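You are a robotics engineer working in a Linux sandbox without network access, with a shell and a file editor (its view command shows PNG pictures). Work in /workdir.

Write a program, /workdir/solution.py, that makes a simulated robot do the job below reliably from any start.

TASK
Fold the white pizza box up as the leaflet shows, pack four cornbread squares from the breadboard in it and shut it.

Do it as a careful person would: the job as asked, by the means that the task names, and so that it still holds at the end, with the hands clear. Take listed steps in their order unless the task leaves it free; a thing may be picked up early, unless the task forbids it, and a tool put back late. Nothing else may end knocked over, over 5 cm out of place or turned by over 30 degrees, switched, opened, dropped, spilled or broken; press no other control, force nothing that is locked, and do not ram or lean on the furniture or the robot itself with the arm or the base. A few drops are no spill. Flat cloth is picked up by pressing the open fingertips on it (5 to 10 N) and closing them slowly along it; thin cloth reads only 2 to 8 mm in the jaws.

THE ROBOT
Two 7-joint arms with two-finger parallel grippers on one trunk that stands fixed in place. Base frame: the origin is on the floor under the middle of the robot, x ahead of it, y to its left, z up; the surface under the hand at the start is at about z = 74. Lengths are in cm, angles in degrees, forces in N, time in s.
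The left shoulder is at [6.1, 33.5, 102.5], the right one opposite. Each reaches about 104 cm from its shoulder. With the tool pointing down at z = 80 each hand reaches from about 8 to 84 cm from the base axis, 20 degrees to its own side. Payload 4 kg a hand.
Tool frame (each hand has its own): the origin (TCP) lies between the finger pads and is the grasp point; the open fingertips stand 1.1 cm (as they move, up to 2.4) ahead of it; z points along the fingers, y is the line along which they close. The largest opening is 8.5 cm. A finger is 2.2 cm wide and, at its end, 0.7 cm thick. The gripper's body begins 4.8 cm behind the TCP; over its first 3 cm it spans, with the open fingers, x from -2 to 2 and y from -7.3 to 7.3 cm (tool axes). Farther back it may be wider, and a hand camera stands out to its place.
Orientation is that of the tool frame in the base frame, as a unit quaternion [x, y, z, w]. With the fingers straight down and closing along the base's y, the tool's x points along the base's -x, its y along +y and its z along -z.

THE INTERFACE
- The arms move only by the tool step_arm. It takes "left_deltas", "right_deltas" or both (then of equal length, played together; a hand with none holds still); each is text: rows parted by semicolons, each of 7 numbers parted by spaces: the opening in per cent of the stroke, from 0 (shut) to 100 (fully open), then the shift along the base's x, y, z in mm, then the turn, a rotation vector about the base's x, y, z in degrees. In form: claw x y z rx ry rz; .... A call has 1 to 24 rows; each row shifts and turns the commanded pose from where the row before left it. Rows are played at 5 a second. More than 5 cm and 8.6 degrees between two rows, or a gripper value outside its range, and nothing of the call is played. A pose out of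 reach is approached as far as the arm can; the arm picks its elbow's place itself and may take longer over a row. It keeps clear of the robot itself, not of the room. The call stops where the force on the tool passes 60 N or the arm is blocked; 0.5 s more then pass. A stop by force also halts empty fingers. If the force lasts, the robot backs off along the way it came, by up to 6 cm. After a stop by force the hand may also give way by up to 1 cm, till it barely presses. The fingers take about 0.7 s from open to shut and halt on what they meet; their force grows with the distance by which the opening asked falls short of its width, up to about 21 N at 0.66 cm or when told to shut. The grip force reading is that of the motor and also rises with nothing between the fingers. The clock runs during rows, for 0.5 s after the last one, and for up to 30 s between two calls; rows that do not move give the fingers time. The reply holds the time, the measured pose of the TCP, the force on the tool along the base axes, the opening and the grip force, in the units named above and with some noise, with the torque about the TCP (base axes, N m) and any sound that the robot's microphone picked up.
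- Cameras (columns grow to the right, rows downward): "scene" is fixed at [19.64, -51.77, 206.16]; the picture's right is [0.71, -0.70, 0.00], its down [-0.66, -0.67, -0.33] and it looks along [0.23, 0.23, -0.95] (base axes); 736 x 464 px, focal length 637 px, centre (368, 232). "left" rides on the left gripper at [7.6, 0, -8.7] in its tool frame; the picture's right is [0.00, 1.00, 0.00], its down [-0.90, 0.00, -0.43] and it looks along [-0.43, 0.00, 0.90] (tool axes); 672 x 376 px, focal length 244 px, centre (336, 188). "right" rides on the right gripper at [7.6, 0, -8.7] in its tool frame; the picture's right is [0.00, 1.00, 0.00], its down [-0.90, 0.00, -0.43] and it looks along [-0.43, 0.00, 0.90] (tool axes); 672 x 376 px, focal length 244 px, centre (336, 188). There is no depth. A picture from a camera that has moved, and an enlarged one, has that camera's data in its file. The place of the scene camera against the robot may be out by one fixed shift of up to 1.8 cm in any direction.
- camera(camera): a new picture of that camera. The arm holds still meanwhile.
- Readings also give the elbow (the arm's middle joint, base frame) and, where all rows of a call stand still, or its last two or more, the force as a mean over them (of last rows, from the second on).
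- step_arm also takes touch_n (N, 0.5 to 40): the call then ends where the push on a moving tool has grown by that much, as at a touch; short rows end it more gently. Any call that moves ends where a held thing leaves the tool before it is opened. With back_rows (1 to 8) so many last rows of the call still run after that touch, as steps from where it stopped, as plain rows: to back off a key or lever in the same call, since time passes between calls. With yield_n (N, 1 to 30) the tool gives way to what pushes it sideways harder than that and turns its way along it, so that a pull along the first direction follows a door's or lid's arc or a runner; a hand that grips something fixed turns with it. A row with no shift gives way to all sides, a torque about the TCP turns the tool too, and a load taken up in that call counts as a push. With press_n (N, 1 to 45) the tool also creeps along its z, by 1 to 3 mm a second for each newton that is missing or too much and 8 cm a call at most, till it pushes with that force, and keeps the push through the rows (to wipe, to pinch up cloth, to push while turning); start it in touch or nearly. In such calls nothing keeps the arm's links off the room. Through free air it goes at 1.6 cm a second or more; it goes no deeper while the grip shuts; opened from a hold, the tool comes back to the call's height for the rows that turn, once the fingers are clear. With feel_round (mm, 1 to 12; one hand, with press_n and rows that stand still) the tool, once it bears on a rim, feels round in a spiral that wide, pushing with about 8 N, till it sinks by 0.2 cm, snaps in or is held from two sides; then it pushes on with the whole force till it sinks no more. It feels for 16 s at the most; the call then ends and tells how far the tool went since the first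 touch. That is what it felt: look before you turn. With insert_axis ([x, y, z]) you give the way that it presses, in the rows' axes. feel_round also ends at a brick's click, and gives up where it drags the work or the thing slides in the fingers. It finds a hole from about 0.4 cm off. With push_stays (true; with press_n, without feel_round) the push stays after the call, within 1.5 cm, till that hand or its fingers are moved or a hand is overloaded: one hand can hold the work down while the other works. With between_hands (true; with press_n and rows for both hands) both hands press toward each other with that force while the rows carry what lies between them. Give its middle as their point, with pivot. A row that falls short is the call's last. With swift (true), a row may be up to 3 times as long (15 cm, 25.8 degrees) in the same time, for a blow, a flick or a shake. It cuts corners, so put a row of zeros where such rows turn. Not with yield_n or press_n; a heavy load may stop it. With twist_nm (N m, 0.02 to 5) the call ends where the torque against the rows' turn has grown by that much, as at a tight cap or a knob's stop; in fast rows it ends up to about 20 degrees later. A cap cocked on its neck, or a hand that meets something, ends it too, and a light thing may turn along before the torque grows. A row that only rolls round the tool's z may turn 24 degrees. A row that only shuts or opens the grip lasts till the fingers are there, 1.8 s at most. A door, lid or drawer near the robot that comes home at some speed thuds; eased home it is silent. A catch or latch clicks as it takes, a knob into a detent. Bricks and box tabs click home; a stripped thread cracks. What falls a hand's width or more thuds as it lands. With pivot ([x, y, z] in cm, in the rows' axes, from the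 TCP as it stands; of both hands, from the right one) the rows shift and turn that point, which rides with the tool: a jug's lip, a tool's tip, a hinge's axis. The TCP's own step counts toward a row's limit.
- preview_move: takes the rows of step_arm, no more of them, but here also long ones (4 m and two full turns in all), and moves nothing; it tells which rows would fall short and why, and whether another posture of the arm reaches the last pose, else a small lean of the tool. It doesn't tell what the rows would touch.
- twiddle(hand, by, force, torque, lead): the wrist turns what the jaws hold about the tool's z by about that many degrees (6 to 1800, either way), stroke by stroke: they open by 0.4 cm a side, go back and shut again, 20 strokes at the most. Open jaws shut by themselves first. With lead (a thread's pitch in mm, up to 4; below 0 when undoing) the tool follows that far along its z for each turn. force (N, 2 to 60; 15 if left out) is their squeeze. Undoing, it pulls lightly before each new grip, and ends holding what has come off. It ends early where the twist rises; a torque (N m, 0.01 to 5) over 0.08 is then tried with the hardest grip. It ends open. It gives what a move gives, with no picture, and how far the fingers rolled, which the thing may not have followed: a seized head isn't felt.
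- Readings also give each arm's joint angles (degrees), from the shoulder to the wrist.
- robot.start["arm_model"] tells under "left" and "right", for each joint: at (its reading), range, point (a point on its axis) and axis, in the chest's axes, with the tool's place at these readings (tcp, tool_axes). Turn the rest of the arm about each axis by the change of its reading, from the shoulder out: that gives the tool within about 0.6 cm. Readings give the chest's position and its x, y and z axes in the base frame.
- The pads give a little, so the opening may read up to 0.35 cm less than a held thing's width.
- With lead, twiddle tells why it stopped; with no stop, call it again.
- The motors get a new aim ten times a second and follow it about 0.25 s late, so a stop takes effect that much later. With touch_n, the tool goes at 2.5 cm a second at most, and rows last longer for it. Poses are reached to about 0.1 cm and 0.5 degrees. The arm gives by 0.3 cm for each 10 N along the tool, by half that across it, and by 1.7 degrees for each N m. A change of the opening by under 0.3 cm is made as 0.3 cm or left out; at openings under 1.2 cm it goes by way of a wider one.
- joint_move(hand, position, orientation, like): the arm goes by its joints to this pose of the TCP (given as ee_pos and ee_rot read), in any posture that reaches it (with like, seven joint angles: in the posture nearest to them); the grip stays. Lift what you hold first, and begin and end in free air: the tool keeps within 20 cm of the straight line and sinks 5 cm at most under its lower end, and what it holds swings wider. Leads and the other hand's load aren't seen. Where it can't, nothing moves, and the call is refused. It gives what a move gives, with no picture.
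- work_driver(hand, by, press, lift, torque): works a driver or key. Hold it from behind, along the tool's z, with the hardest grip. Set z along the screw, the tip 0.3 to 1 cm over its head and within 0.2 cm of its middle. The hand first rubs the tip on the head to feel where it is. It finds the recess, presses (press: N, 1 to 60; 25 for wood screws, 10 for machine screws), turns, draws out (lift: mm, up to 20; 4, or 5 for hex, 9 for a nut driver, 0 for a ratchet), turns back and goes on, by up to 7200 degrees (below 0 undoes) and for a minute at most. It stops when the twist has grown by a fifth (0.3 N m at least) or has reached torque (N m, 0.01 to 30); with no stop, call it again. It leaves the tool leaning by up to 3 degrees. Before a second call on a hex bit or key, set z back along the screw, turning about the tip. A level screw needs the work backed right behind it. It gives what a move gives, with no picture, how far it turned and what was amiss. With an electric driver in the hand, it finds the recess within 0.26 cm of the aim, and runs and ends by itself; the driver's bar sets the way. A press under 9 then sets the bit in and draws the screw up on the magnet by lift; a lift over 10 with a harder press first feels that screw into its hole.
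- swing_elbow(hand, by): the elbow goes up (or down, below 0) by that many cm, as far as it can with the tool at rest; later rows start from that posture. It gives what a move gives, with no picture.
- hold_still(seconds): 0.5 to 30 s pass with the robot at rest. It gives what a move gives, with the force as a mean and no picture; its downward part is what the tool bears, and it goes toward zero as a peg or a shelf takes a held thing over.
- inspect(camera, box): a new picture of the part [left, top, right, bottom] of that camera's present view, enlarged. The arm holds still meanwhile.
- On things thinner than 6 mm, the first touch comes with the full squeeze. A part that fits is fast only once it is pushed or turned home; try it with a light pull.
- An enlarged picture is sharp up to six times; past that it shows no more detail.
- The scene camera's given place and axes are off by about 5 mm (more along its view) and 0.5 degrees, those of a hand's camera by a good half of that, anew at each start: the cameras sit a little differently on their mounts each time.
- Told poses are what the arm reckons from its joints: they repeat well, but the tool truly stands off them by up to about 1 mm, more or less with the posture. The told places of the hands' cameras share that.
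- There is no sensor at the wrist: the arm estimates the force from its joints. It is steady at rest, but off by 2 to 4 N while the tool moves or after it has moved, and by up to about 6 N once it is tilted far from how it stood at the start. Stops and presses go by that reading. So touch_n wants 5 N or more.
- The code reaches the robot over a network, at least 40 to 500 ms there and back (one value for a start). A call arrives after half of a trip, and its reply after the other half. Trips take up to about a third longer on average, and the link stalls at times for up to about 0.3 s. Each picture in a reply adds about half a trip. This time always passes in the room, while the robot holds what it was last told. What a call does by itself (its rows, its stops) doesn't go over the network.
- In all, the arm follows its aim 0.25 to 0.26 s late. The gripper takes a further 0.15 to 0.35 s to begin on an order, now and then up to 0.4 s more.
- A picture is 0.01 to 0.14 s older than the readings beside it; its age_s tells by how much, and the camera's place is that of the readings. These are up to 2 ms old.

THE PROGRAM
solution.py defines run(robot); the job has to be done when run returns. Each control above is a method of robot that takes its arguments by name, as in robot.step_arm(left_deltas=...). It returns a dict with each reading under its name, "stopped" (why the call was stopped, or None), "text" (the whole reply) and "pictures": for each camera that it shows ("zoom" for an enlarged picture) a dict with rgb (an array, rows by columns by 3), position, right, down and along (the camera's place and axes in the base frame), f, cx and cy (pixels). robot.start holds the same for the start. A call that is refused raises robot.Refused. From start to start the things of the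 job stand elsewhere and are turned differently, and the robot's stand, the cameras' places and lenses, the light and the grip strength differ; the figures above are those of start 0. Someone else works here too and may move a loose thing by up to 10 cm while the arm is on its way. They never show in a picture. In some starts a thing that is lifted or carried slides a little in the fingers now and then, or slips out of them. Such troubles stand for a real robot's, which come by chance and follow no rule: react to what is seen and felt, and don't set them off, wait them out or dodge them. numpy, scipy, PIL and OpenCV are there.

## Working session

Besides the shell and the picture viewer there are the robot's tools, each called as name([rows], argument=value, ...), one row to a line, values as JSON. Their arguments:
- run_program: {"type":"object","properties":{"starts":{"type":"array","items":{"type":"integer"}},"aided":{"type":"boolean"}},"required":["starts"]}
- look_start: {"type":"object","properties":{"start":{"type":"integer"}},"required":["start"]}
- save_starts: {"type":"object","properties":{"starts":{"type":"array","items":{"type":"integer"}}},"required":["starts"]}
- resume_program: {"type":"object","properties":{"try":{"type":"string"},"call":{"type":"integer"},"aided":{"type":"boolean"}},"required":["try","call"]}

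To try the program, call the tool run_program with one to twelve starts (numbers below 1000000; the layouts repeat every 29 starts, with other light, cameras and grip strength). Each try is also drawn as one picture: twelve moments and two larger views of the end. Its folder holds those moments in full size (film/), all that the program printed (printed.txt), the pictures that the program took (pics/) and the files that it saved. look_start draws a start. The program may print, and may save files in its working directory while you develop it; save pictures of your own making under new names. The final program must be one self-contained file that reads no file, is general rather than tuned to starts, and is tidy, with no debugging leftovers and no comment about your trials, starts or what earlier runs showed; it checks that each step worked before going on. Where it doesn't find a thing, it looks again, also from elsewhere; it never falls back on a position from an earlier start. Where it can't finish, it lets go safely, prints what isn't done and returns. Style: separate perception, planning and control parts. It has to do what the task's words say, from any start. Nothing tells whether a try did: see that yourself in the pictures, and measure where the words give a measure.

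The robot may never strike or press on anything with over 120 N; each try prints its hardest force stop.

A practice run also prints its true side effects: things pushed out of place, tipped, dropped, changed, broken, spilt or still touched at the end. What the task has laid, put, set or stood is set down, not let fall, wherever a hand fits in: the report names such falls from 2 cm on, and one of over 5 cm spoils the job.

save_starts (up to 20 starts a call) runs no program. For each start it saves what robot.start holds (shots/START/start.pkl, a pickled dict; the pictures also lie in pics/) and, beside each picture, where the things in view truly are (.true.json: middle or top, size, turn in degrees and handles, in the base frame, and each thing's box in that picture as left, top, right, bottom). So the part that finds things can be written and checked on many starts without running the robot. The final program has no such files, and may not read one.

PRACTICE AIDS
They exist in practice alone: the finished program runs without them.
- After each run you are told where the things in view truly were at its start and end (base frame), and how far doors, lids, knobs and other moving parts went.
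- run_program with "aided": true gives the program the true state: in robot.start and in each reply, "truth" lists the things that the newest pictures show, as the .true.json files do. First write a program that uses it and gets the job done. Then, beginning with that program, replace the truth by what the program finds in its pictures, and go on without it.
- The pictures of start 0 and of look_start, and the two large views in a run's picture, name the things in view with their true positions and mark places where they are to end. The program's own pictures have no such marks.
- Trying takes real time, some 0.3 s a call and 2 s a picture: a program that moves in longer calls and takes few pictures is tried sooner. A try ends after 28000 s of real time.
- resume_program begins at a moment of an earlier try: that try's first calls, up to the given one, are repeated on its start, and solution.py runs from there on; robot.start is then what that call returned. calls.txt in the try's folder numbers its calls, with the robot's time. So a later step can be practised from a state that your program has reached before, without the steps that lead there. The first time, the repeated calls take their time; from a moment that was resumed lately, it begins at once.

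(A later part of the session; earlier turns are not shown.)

View /workdir/work/scenes1.png

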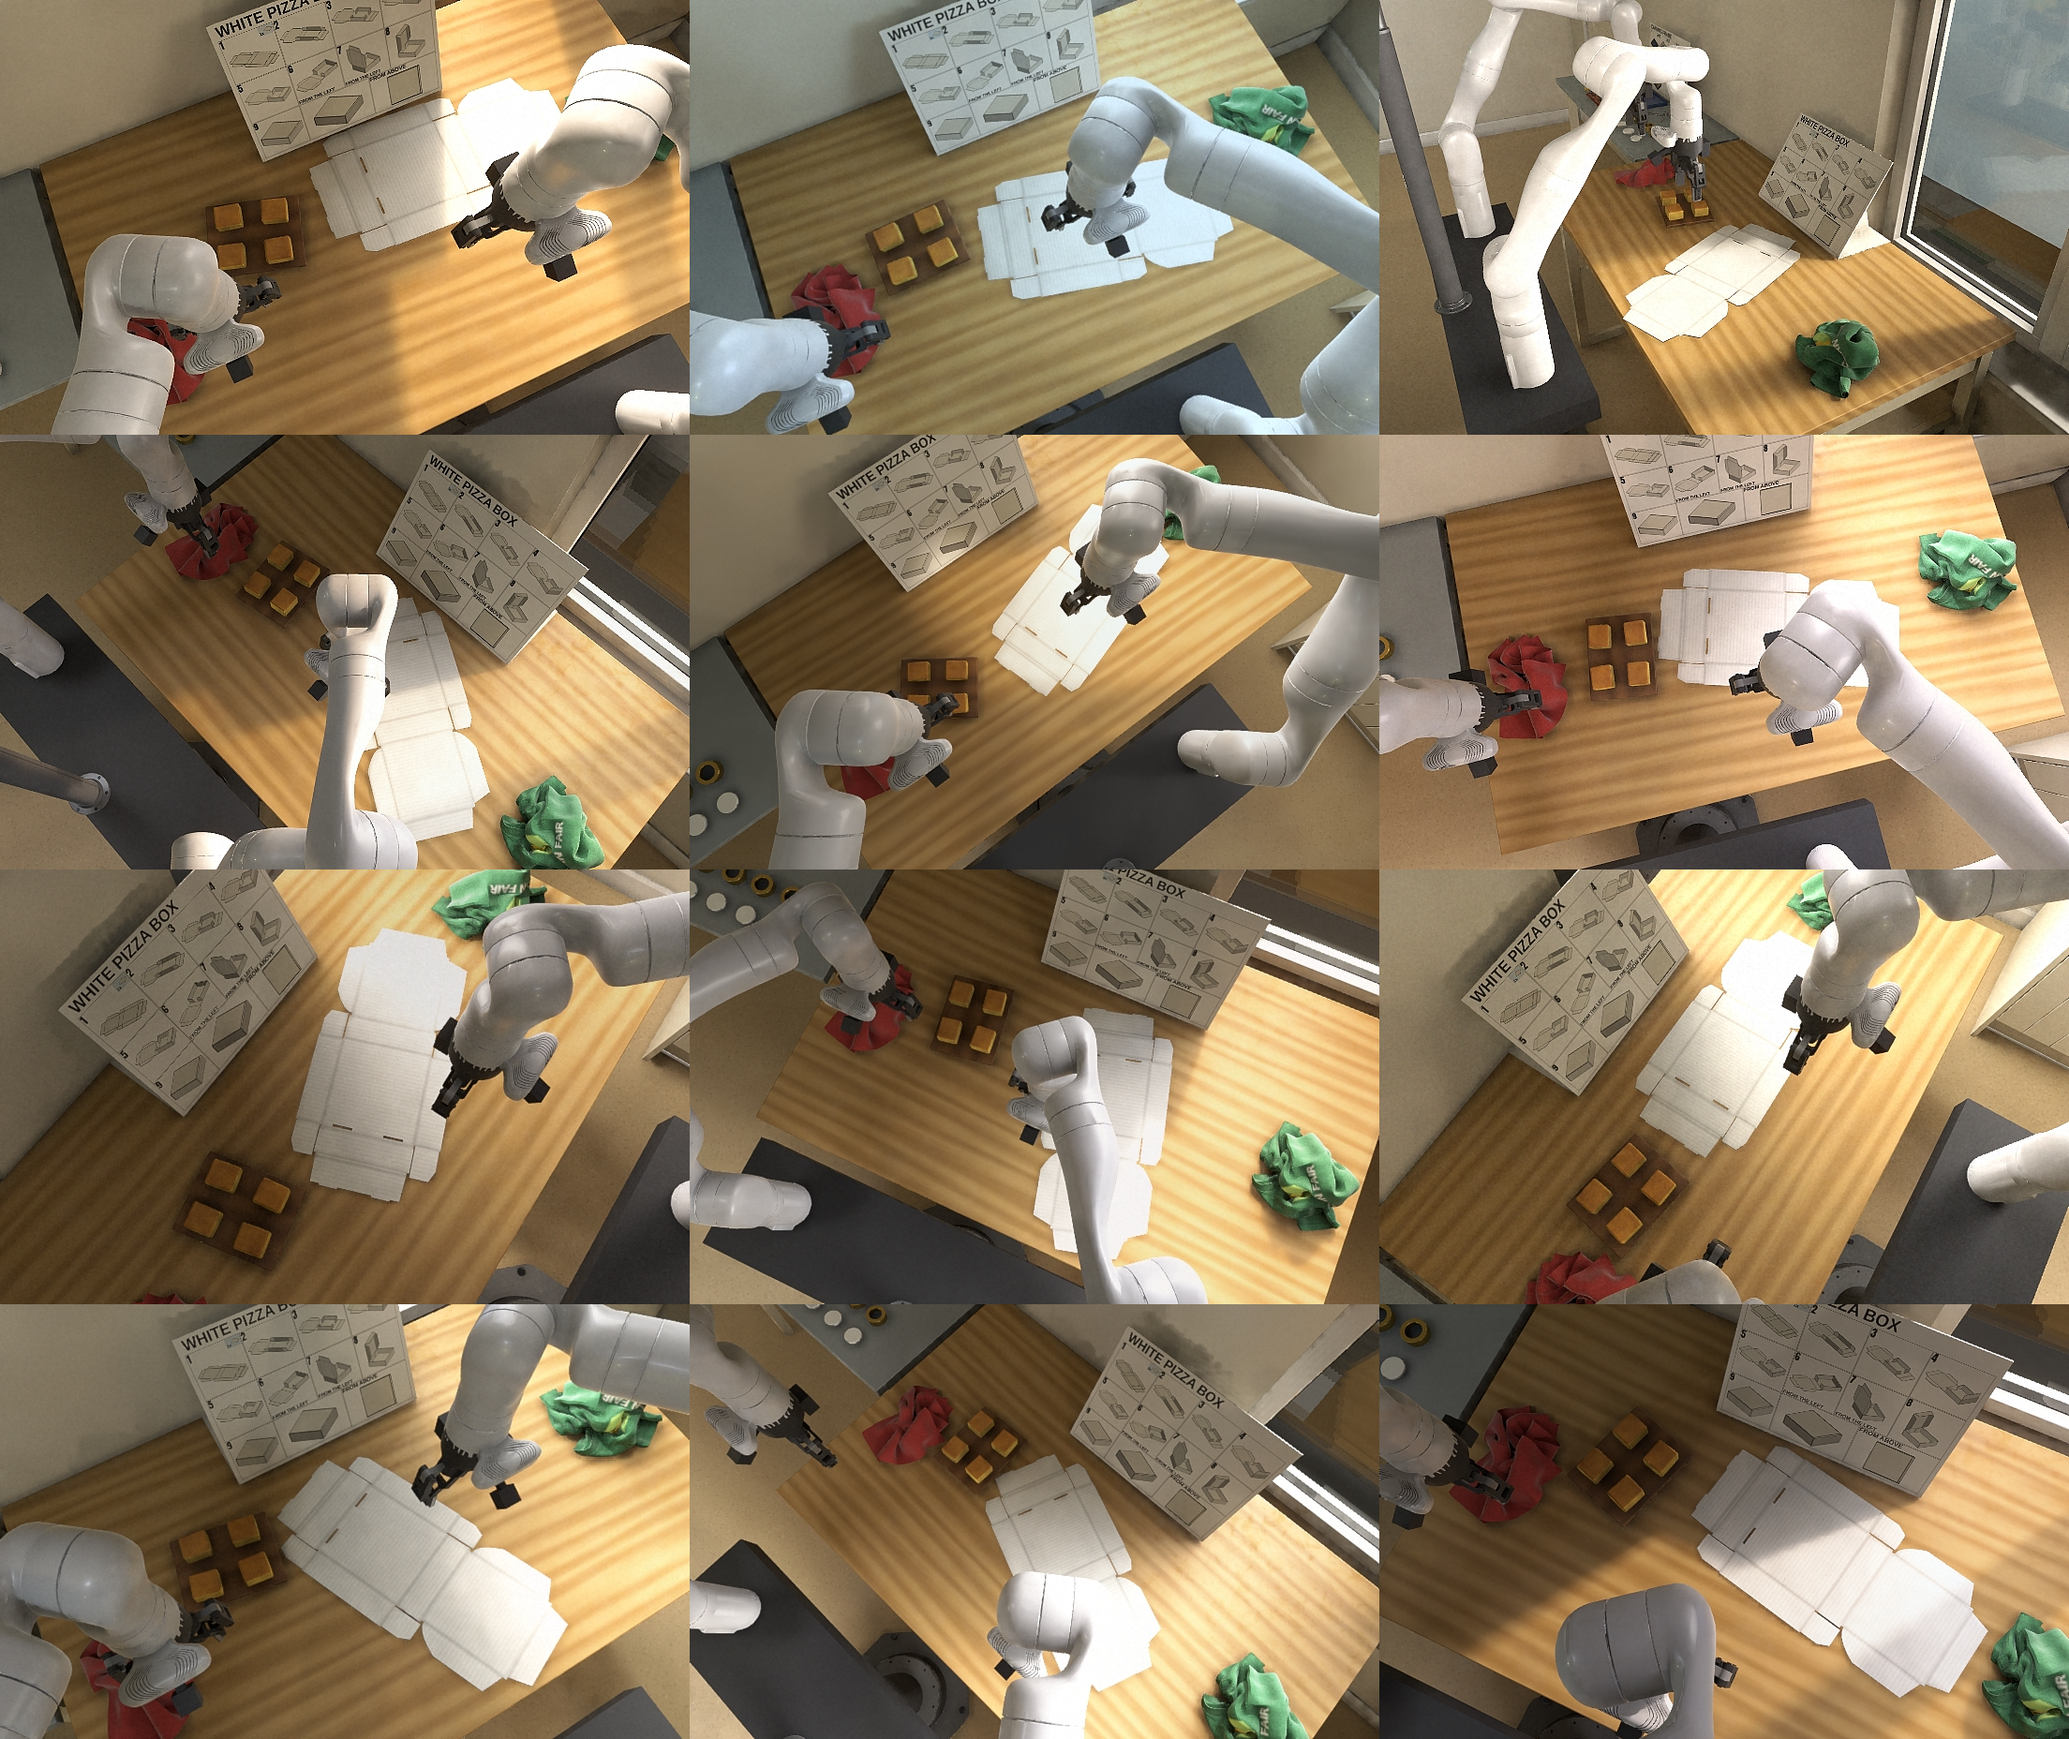

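```bash
cd /workdir && cat > solution.py <<'EOF'
import numpy as np, json
from scipy.spatial.transform import Rotation as Rot
def run(robot):
    print([m for m in dir(robot) if not m.startswith('_')])
    r=robot.inspect(camera='scene',box=[305,0,525,150]); print(r['text'])
    p=r['pictures']['zoom']; print({k:(v if k!='rgb' else v.shape) for k,v in p.items()})
    R=Rot.from_euler('y',-35,degrees=True)*Rot.from_quat([0,1,0,0])
    r=robot.joint_move(hand='right',position=[68,-22,108],orientation=list(R.as_quat())); print(r['text'])
    r=robot.camera(camera='right'); print(r['text'])
    r=robot.inspect(camera='right',box=[186,60,486,260]); print(r['text'])
    r=robot.joint_move(hand='right',position=[45,-60,108],orientation=[0,1,0,0]); print(r['text'])
    r=robot.camera(camera='scene'); print(json.dumps(r.get('truth')))
    for b in ([310,20,420,100],[410,15,520,95],[315,55,425,145],[410,50,520,140]):
        robot.inspect(camera='scene',box=b)
    r=robot.inspect(camera='scene',box=[345,130,515,300])
    r=robot.inspect(camera='scene',box=[335,230,505,400])
EOF
```

```text
(no output)
```

run_program(starts=[6], aided=true)

```text
start 6: the program ran to its end; ended at 20 s after 12 calls; force stops 0; side effects: none; picture: runs/003_start6/film.png
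truly, at the start (base frame, cm): white pizza box middle [64.3, -20.0, 74.2], turned 73.0 degrees; cornbread square middle [64.2, 16.7, 76.5], turned -97.0 degrees; white pizza box inside top [64.2, -19.9, 74.3], turned 73.0 degrees; cornbread square middle [62.9, 8.8, 76.5], turned -102.0 degrees; cornbread square middle [72.0, 7.3, 76.5], turned -96.0 degrees; cornbread square middle [73.2, 15.2, 76.5], turned -100.0 degrees; white pizza box left side middle [61.0, -30.6, 74.2], turned to -0.0 degrees (shut 90.0, open 0.0); white pizza box left back ear middle [50.0, -27.1, 74.2], turned to -0.0 degrees (shut 90.0, open 0.0); white pizza box back wall middle [53.3, -16.5, 74.2], turned to -0.1 degrees (shut 90.0, open 0.0); white pizza box left front ear middle [72.2, -34.1, 74.2], turned to -0.0 degrees (shut 90.0, open 0.0); white pizza box left lid wing middle [39.3, -22.7, 74.1], turned to 0.0 degrees (shut 90.0, open 0.0); white pizza box lid middle [42.7, -13.2, 74.1], turned to 0.1 degrees (shut 90.0, open 0.0); white pizza box front wall middle [75.4, -23.5, 74.2], turned to -0.0 degrees (shut 90.0, open 0.0); white pizza box wall top middle [78.1, -24.3, 74.2], turned to -0.0 degrees (shut 90.0, open 0.0); white pizza box right side middle [67.7, -9.4, 74.2], turned to -0.0 degrees (shut 90.0, open 0.0); white pizza box right back ear middle [56.6, -5.9, 74.2], turned to -0.0 degrees (shut 90.0, open 0.0)
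truly, at the end (base frame, cm): white pizza box middle [64.3, -20.0, 74.2], turned 73.0 degrees; cornbread square middle [64.2, 16.7, 76.5], turned -97.0 degrees; white pizza box inside top [64.2, -19.9, 74.3], turned 73.0 degrees; cornbread square middle [62.9, 8.8, 76.5], turned -102.0 degrees; cornbread square middle [72.0, 7.3, 76.5], turned -96.0 degrees; cornbread square middle [73.2, 15.2, 76.5], turned -100.0 degrees; napkin middle [60.7, 32.2, 75.8], its own corners [[64.8, 34.4, 74.1], [70.3, 28.4, 74.1], [62.2, 23.3, 74.1], [49.6, 41.0, 74.1]], 29% lying open; green t-shirt middle [62.2, -70.9, 77.0], its own corners (two of the hem, then the upper outer ends) [[63.3, -74.1, 74.9], [64.0, -71.5, 74.1], [70.8, -65.1, 74.1], [52.2, -73.6, 74.2]], the middle of its top edge [60.5, -66.5, 74.2], 21% lying open; breadboard middle [68.1, 12.0, 74.5], turned -99.0 degrees; white pizza box right lid wing middle [45.4, -3.4, 74.1], turned to 0.0 degrees (shut 90.0, open 0.0); white pizza box right back ear middle [56.6, -5.9, 74.2], turned to -0.0 degrees (shut 90.0, open 0.0)
truly, parts that move: white pizza box left side turns from 90 (shut) to 0 (open) degrees: -0 at the start, -0 to -0 on the way, -0 at the end; white pizza box left back ear turns from 90 (shut) to 0 (open) degrees: -0 at the start, -0 to -0 on the way, -0 at the end; white pizza box back wall turns from 90 (shut) to 0 (open) degrees: -0.1 at the start, -0.1 to -0.1 on the way, -0.1 at the end; white pizza box left front ear turns from 90 (shut) to 0 (open) degrees: -0 at the start, -0 to -0 on the way, -0 at the end; white pizza box left lid wing turns from 90 (shut) to 0 (open) degrees: 0 at the start, 0 to 0 on the way, 0 at the end; white pizza box lid turns from 90 (shut) to 0 (open) degrees: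 0.1 at the start, 0.1 to 0.1 on the way, 0.1 at the end; white pizza box front wall turns from 90 (shut) to 0 (open) degrees: -0 at the start, -0 to -0 on the way, -0 at the end; white pizza box wall top turns from 90 (shut) to 0 (open) degrees: -0 at the start, -0 to -0 on the way, -0 at the end
eft_grip_width: 8.51
left_gripper_force: 0.2
left_joint angles: [-20.5, 24.3, -49.3, 80.9, 18.1, 82.9, 151.4]
left_elbow: [21.5, 39.59, 141.0]
right_ee_pos: [45.0, -59.99, 108.01]
right_ee_rot: [0.001, 1.0, 0.002, 0.001]
right_ft_force: [-1.2, 1.0, -1.1]
right_wrist_torque: [0.03, -0.23, 0.1]
right_grip_width: 8.51
right_gripper_force: 0.2
right_joint angles: [-33.5, 22.5, 2.4, 71.8, -1.1, 85.8, -144.3]
right_elbow: [19.07, -42.3, 141.31]
chest position: [0.0, -0.01, 102.48]
chest axes: [[1.0, 0.0, 0.0], [0.0, 1.0, 0.0], [0.0, 0.0, 1.0]]
[{"name": "white pizza box", "centre": [64.3, -20.0, 74.2], "size": [17.3, 18.3, 0.3], "yaw": 73.0, "tilt": 0, "foot_top_z": [74.0, 74.3]}, {"name": "cornbread square", "centre": [64.2, 16.7, 76.5], "size": [4.6, 5.2, 3.0], "yaw": -97.0, "tilt": 0, "foot_top_z": [75.0, 78.0]}, {"name": "white pizza box inside", "top": [64.2, -19.9, 74.3], "size": [14.6, 14.6], "yaw": 73.0}, {"name": "cornbread square", "centre": [62.9, 8.8, 76.5], "size": [4.6, 5.2, 3.0], "yaw": -102.0, "tilt": 0, "foot_top_z": [75.0, 78.0]}, {"name": "cornbread square", "centre": [72.0, 7.3, 76.5], "size": [4.6, 5.2, 3.0], "yaw": -96.0, "tilt": 0, "foot_top_z": [75.0, 78.0]}, {"name": "cornbread square", "centre": [73.2, 15.2, 76.5], "size": [4.6, 5.2, 3.0], "yaw": -100.0, "tilt": 0, "foot_top_z": [75.0, 78.0]}, {"name": "napkin", "centre": [60.7, 32.2, 75.8], "corners": [[48.8, 28.3, 75.5], [70.3, 28.4, 74.1], [69.5, 37.9, 74.8], [49.6, 41.0, 74.1]], "top_z": 80.1, "own_corners":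 [[64.8, 34.4, 74.1], [70.3, 28.4, 74.1], [62.2, 23.3, 74.1], [49.6, 41.0, 74.1]], "lies_open": 0.29}, {"name": "green t-shirt", "centre": [62.2, -70.9, 77.0], "corners": [[54.5, -80.8, 75.8], [64.3, -79.8, 81.4], [72.6, -63.8, 74.2], [57.3, -61.6, 74.1]], "top_z": 84.0, "own_corners": [[63.3, -74.1, 74.9], [64.0, -71.5, 74.1], [70.8, -65.1, 74.1], [52.2, -73.6, 74.2]], "lies_open": 0.21, "neck": [60.5, -66.5, 74.2]}, {"name": "breadboard", "centre": [68.1, 12.0, 74.5], "size": [15.0, 19.0, 1.0], "yaw": -99.0, "tilt": 0, "foot_top_z": [74.0, 75.0]}, {"name": "white pizza box right lid wing", "centre": [45.4, -3.4, 74.1], "handles": [[44.7, -1.8, 74.1]], "moves": "turns", "axis": [0.95, -0.3, 0.0], "pivot": [45.1, -5.3, 74.1], "now": 0.0, "shut_open": [90.0, 0.0]}, {"name": "white pizza box right back ear", "centre": [56.6, -5.9, 74.2], "handles": [[54.5, -5.7, 74.2]], "moves": "turns", "axis": [0.3, 0.95, 0.0], "pivot": [59.3, -6.7, 74.2], "now": -0.0, "shut_open": [90.0, 0.0]}]
```

```bash
cd /workdir && ls -R runs | head -70; cat runs/003_start6/calls.txt; head -c 3500 runs/003_start6/printed.txt
```

```text
runs:
003_start6

runs/003_start6:
calls.txt
film
film.png
pics
printed.txt
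solution.py

runs/003_start6/film:
00_0s.png
01_0s.png
02_18s.png
03_18s.png
04_18s.png
05_18s.png
06_18s.png
07_18s.png
08_18s.png
09_18s.png
10_20s.png
11_20s.png

runs/003_start6/pics:
000_left.json
000_left.png
000_right.json
000_right.png
000_scene.json
000_scene.png
001_zoom.json
001_zoom.png
003_right.json
003_right.png
004_zoom.json
004_zoom.png
007_scene.json
007_scene.png
008_zoom.json
008_zoom.png
009_zoom.json
009_zoom.png
010_zoom.json
010_zoom.png
011_zoom.json
011_zoom.png
012_zoom.json
012_zoom.png
013_zoom.json
013_zoom.png
1 0.1 s inspect
2 2.5 s joint_move
3 2.6 s camera
4 3.0 s inspect
5 17.9 s joint_move
6 18.0 s camera
7 18.3 s inspect
8 18.5 s inspect
9 18.8 s inspect
10 19.1 s inspect
11 19.4 s inspect
12 19.6 s inspect
['Refused', 'start']
3.09 times; it has an f, cx and cy of its own
{'position': array([ 15.02,   0.62, 205.66]), 'right': array([-0.1249, -0.9922,  0.    ]), 'down': array([-0.9323,  0.1174, -0.3422]), 'along': array([ 0.3395, -0.0428, -0.9396]), 'f': 1971.7, 'cx': 222.6, 'cy': 717.7, 'age_s': 0.036, 'rgb': (464, 736, 3)}
time_s: 2.5
left_ee_pos: [48.7, 24.04, 106.47]
left_ee_rot: [-0.002, 1.0, -0.002, 0.001]
left_ft_force: [0.6, 0.6, 0.0]
left_wrist_torque: [-0.1, 0.1, 0.01]
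left_grip_width: 8.51
left_gripper_force: 0.0
left_joint angles: [-20.5, 24.3, -49.3, 80.9, 18.2, 82.9, 151.3]
left_elbow: [21.5, 39.59, 141.0]
right_ee_pos: [68.03, -21.99, 108.02]
right_ee_rot: [0.002, 0.955, 0.0, 0.298]
right_ft_force: [-2.2, 0.0, 0.4]
right_wrist_torque: [0.04, -0.31, -0.22]
right_grip_width: 8.51
right_gripper_force: 0.0
right_joint angles: [-19.5, 31.2, -55.5, 82.3, 50.8, 53.5, 132.9]
right_elbow: [25.88, -40.89, 138.72]
chest position: [0.0, -0.01, 102.48]
chest axes: [[1.0, 0.0, 0.0], [0.0, 1.0, 0.0], [0.0, 0.0, 1.0]]
taken
1.88 times; it has an f, cx and cy of its own
time_s: 17.9
left_ee_pos: [48.7, 24.04, 106.47]
left_ee_rot: [-0.002, 1.0, -0.002, 0.001]
left_ft_force: [-0.6, -0.2, -1.6]
left_wrist_torque: [0.02, -0.13, -0.1]
left_grip_width: 8.51
left_gripper_force: 0.2
left_joint angles: [-20.5, 24.3, -49.3, 80.9, 18.1, 82.9, 151.4]
left_elbow: [21.5, 39.59, 141.0]
right_ee_pos: [45.0, -59.99, 108.01]
right_ee_rot: [0.001, 1.0, 0.002, 0.001]
right_ft_force: [-1.2, 1.0, -1.1]
right_wrist_torque: [0.03, -0.23, 0.1]
right_grip_width: 8.51
right_gripper_force: 0.2
right_joint angles: [-33.5, 22.5, 2.4, 71.8, -1.1, 85.8, -144.3]
right_elbow: [19.07, -42.3, 141.31]
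chest position: [0.0, -0.01, 102.48]
chest axes: [[1.0, 0.0, 0.0], [0.0, 1.0, 0.0], [0.0, 0.0, 1.0]]
[{"name": "white pizza box", "centre": [64.3, -20.0, 74.2], "size": [17.3, 18.3, 0.3], "yaw": 73.0, "tilt": 0, "foot_top_z": [74.0, 74.3]}, {"name": "cornbread square", "centre": [64.2, 16.7, 76.5], "size": [4.6, 5.2, 3.0], "yaw": -97.0, "tilt": 0, "foot_top_z": [75.0, 78.0]}, {"name": "white pizza box inside", "top": [64.2, -19.9, 74.3], "size": [14.6, 14.6], "yaw": 73.0}, {"name": "cornbread square", "centre": [62.9, 8.8, 76.5], "size": [4.6, 5.2, 3.0], "yaw": -102.0, "tilt": 0, "foot_top_z": [75.0, 78.0]}, {"name": "cornbread square", "centre": [72.0, 7.3, 76.5], "size": [4.6, 5.2, 3.0], "yaw": -96.0, "tilt": 0, "foot_top_z": [75.0, 78.0]}, {"name": "cornbread square", "centre": [73.2, 15.2, 76.5], "size": [4.6, 5.2, 3.0], "yaw": -100.0, "tilt": 0, "foot_top_z": [75.0, 78.0]}, {"name": "napkin", "centre": [60.7, 32.2, 75.8], "corners": [[48.8, 28.3, 75.5], [70.3, 28.4, 74.1], [69.5, 37.9, 74.8], [49.6, 41.0, 74.1]], "top_z": 80.1, "own_corners": [[64.8, 34.4, 74.1], [70.3, 28.4, 74.1], [62.2, 23.3, 74.1], [49.6, 41.0, 74.1]], "lies_open": 0.29}, {"name": "green t-shirt", "centre": [62.2, -70.9, 77.0], "corners": [[54.5, -80.8, 75.8], [64.3, -79.8, 81.4], [72.6, -63.8, 74.2], [57.3, -61.6, 74.1]], "top_z": 84.0, "own_corners": [[63.3, -74.1, 74.9], [64.0, -71.5, 74.1], [70.8, -65.1, 74.1], [52.2, -73.6, 74.2]], "lies_open": 0.21, "neck": [60.5, -66.5, 74.2]}, {"name": "breadboard", "centre": [68.1, 12.0, 74.5], "size": [15.0, 19.0, 1.0], "yaw": -99.0, "tilt": 0, "foot_top_z": [74.0, 75.0]}, {"name": "white pizza box right lid wing", "centre": [45.4, -3.4, 74.1], "handles": [[44.7, -1.8, 74.1]], "moves": "turns", "axis": [0.95, -0.3, 0.0], "pivot": [45.1, -5.3, 74.1], "now":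 0.0, 
```

View /workdir/runs/003_start6/film.png

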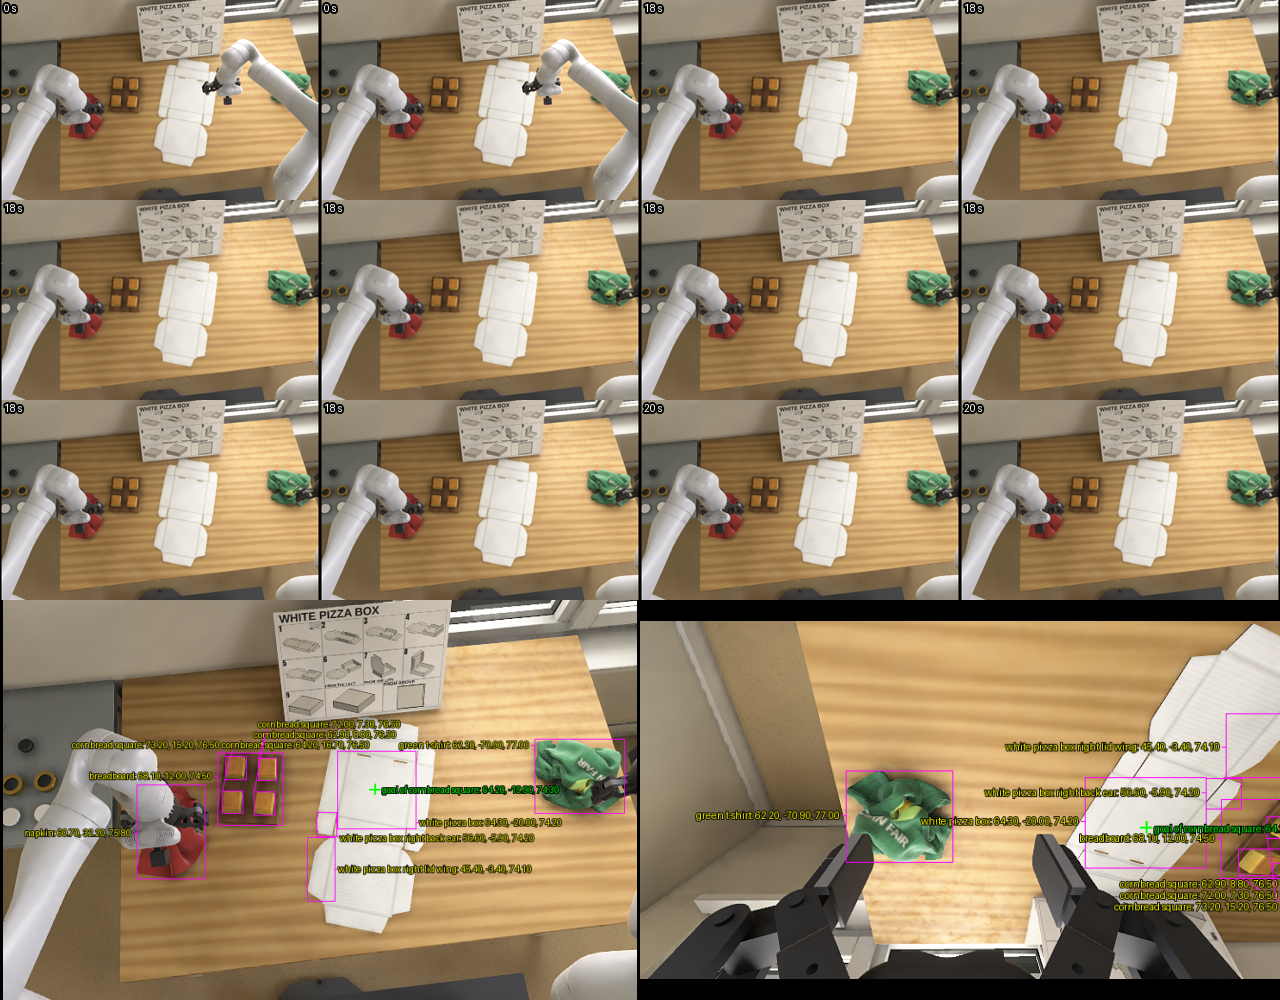

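```bash
cd /workdir && cat > tools/mont.py <<'EOF'
import sys
from PIL import Image, ImageDraw
def mont(out,files,cols=2,scale=1.0,label=True):
    ims=[Image.open(f).convert('RGB') for f in files]
    w=max(i.width for i in ims);h=max(i.height for i in ims)
    w2,h2=int(w*scale),int(h*scale)
    W=Image.new('RGB',(w2*cols,h2*((len(ims)+cols-1)//cols)))
    for k,(i,f) in enumerate(zip(ims,files)):
        i=i.resize((int(i.width*scale),int(i.height*scale)),Image.LANCZOS)
        if label:
            d=ImageDraw.Draw(i); t='/'.join(f.split('/')[-3:]).replace('pics/','')
            d.rectangle([0,0,6*len(t)+4,12],fill=(0,0,0)); d.text((2,0),t,fill=(255,255,0))
        W.paste(i,(w2*(k%cols),h2*(k//cols)))
    W.save(out)
if __name__=='__main__':
    mont(sys.argv[1],sys.argv[4:],int(sys.argv[2]),float(sys.argv[3]))
EOF
P=runs/003_start6/pics; python3 tools/mont.py work/a.png 2 1 $P/008_zoom.png $P/009_zoom.png $P/010_zoom.png $P/011_zoom.png $P/003_right.png $P/004_zoom.png; python3 tools/mont.py work/b.png 2 1 $P/012_zoom.png $P/013_zoom.png
```

```text
(no output)
```

View /workdir/work/a.png

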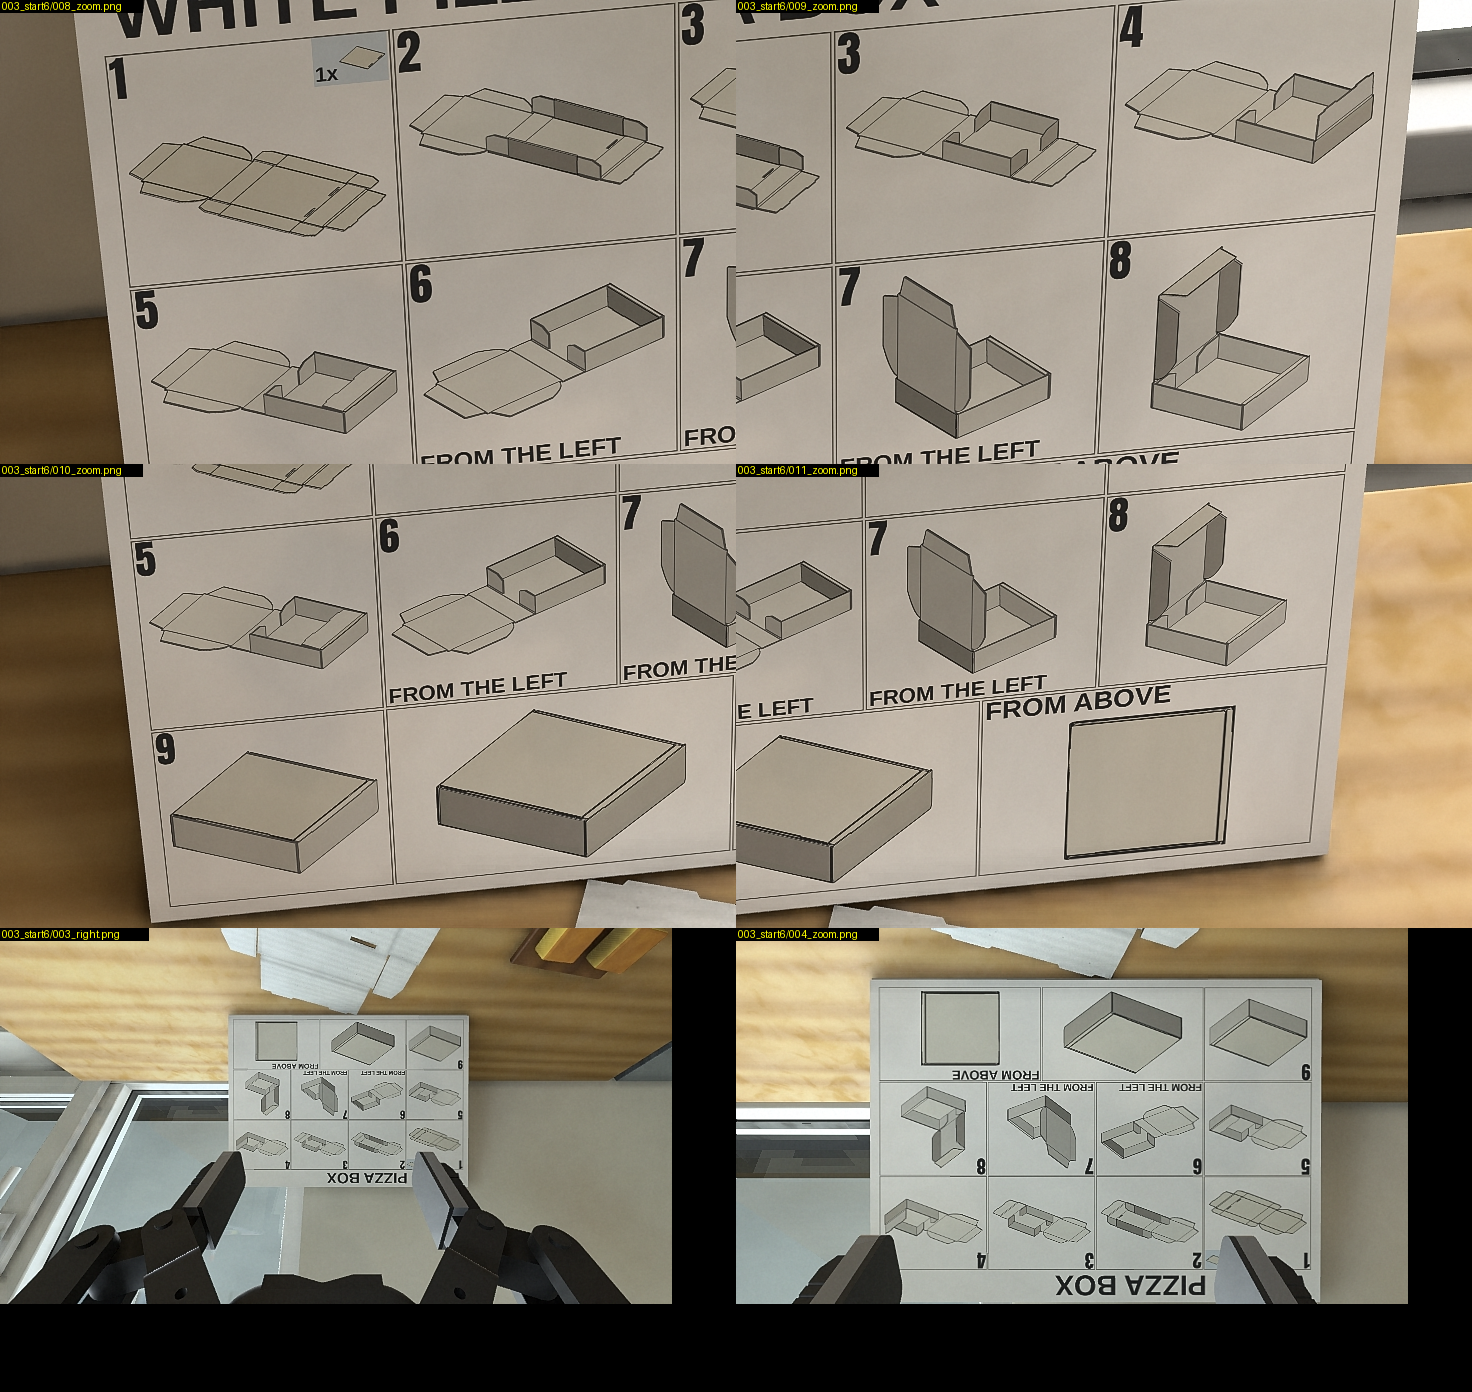

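View /workdir/work/b.png

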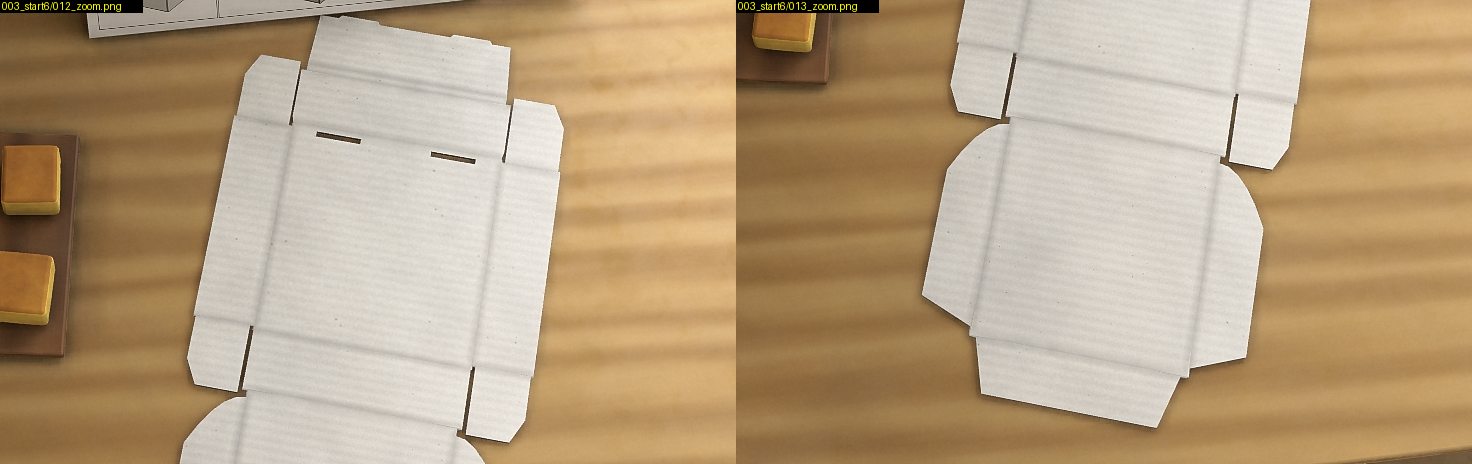

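```bash
cd /workdir && cat > tools/geo.py <<'EOF'
import json,pickle,numpy as np,collections
A=collections.defaultdict(lambda: collections.defaultdict(list))
for s in range(29):
    T={}
    for c in ['scene','left','right']:
        for t in json.load(open(f'shots/{s}/pics/000_{c}.true.json'))['things']: T[t['name']]=t
    b=T['white pizza box']; y=np.radians(b['yaw'])
    R=np.array([[np.cos(y),-np.sin(y),0],[np.sin(y),np.cos(y),0],[0,0,1]]); c=np.array(b['centre']);c[2]=74
    for n,t in T.items():
        if 'pizza' not in n: continue
        for k in ('centre','pivot','top'):
            if k in t: A[n][k].append(R.T@(np.array(t[k])-c))
        if 'handles' in t: A[n]['handle'].append(R.T@(np.array(t['handles'][0])-c))
        if 'axis' in t: A[n]['axis'].append(R.T@np.array(t['axis']))
        if 'shut_open' in t: A[n]['so'].append(t['shut_open'])
for n in A:
    print(n[15:],len(list(A[n].values())[0]),{k:np.round(np.mean(v,0),2).tolist() for k,v in A[n].items()})
EOF
python3 tools/geo.py
cat > tools/rect.py <<'EOF'
import json,numpy as np,cv2
from PIL import Image
def load(f):
    p=json.load(open(f[:-4]+'.json')); p={k:(np.array(v) if isinstance(v,list) else v) for k,v in p.items()}; p['rgb']=np.array(Image.open(f).convert('RGB')); return p
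def proj(p,X):
    d=X-p['position']; z=d@p['along']
    return np.stack([p['cx']+p['f']*(d@p['right'])/z,p['cy']+p['f']*(d@p['down'])/z],-1)
def rect(p,c,yaw,xr,yr,res,z):
    xs=np.arange(xr[0],xr[1],res); ys=np.arange(yr[0],yr[1],res)
    Y,X=np.meshgrid(ys,xs)
    a=np.radians(yaw)
    W=np.stack([c[0]+X*np.cos(a)-Y*np.sin(a),c[1]+X*np.sin(a)+Y*np.cos(a),np.full_like(X,z)],-1)
    uv=proj(p,W).astype(np.float32)-0.5
    return cv2.remap(p['rgb'],uv[...,0],uv[...,1],cv2.INTER_CUBIC)
EOF
python3 - <<'EOF'
import sys; sys.path.insert(0,'/workdir/tools')
from rect import *
P='/workdir/runs/003_start6/pics/'
a=rect(load(P+'012_zoom.png'),[64.3,-20],72.6,(-16,16),(-22,38),0.03,74.3)
b=rect(load(P+'013_zoom.png'),[64.3,-20],72.6,(-16,16),(-22,38),0.03,74.3)
k=int((11+22)/0.03); a[:,k:]=b[:,k:]
o=a.copy()
for y in range(-22,38):
    u=int((y+22)/0.03); cv2.line(o,(u,0),(u,a.shape[0]),(255,0,0) if y%5==0 else (0,0,255),1)
for x in range(-16,16):
    v=int((x+16)/0.03); cv2.line(o,(0,v),(a.shape[1],v),(255,0,0) if x%5==0 else (0,0,255),1)
a=cv2.addWeighted(a,0.8,o,0.2,0)
for y in range(-20,38,5): cv2.putText(a,str(y),(int((y+22)/0.03),15),0,0.6,(0,0,0),2)
for x in range(-15,16,5): cv2.putText(a,str(x),(0,int((x+16)/0.03)),0,0.6,(0,0,0),2)
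Image.fromarray(a).save('/workdir/work/a.png')
EOF
```

```text
 29 {'centre': [0.0, 0.0, 0.17]}
 inside 29 {'top': [-0.01, 0.16, 0.3]}
 right side 27 {'centre': [11.11, -0.02, 0.17], 'pivot': [8.64, -0.01, 0.17], 'axis': [-0.0, -1.0, 0.0], 'so': [90.0, 0.0]}
 right back ear 28 {'centre': [11.1, 11.56, 0.18], 'pivot': [11.17, 8.81, 0.17], 'handle': [10.69, 13.65, 0.18], 'axis': [1.0, -0.0, 0.0], 'so': [90.0, 0.0]}
 right front ear 20 {'centre': [11.09, -11.75, 0.16], 'pivot': [11.18, -8.82, 0.16], 'handle': [10.65, -14.03, 0.16], 'axis': [-1.0, 0.0, 0.0], 'so': [90.0, 0.0]}
 back wall 28 {'centre': [0.0, 11.63, 0.18], 'pivot': [0.01, 9.16, 0.18], 'axis': [1.0, -0.0, 0.0], 'so': [90.0, 0.0]}
 inner wall 11 {'centre': [-0.01, -17.17, 0.17], 'pivot': [-0.0, -14.72, 0.17], 'handle': [0.0, -18.77, 0.17], 'axis': [-1.0, -0.0, 0.0], 'so': [90.0, 0.0]}
 front wall 20 {'centre': [-0.03, -11.63, 0.18], 'pivot': [-0.02, -9.17, 0.17], 'axis': [-1.0, 0.0, 0.0], 'so': [90.0, 0.0]}
 wall top 14 {'centre': [-0.0, -14.42, 0.17], 'pivot': [0.0, -14.08, 0.17], 'axis': [-1.0, 0.0, 0.0], 'so': [90.0, 0.0]}
 right lid wing 19 {'centre': [10.11, 23.06, 0.1], 'pivot': [8.19, 22.73, 0.1], 'handle': [11.5, 24.16, 0.1], 'axis': [-0.0, -1.0, 0.0], 'so': [90.0, 0.0]}
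 left side 15 {'centre': [-11.12, 0.02, 0.18], 'pivot': [-8.66, 0.02, 0.18], 'axis': [0.0, 1.0, 0.0], 'so': [90.0, 0.0]}
 lid 19 {'centre': [0.03, 22.72, 0.1], 'pivot': [0.01, 14.05, 0.1], 'axis': [1.0, -0.0, 0.0], 'so': [90.0, 0.0]}
 left front ear 9 {'centre': [-11.14, -11.73, 0.19], 'pivot': [-11.2, -8.81, 0.18], 'handle': [-10.17, -14.02, 0.19], 'axis': [-1.0, 0.0, 0.0], 'so': [90.0, 0.0]}
 left back ear 18 {'centre': [-11.1, 11.58, 0.18], 'pivot': [-11.17, 8.83, 0.18], 'handle': [-10.1, 13.67, 0.18], 'axis': [1.0, -0.0, 0.0], 'so': [90.0, 0.0]}
 left lid wing 10 {'centre': [-10.04, 23.1, 0.1], 'pivot': [-8.15, 22.76, 0.1], 'handle': [-11.41, 24.21, 0.1], 'axis': [0.0, 1.0, 0.0], 'so': [90.0, 0.0]}
 lid flap 7 {'centre': [0.04, 33.38, 0.16], 'pivot': [0.03, 31.38, 0.1], 'handle': [0.02, 34.65, 0.16], 'axis': [1.0, -0.0, 0.0], 'so': [90.0, 0.0]}
```

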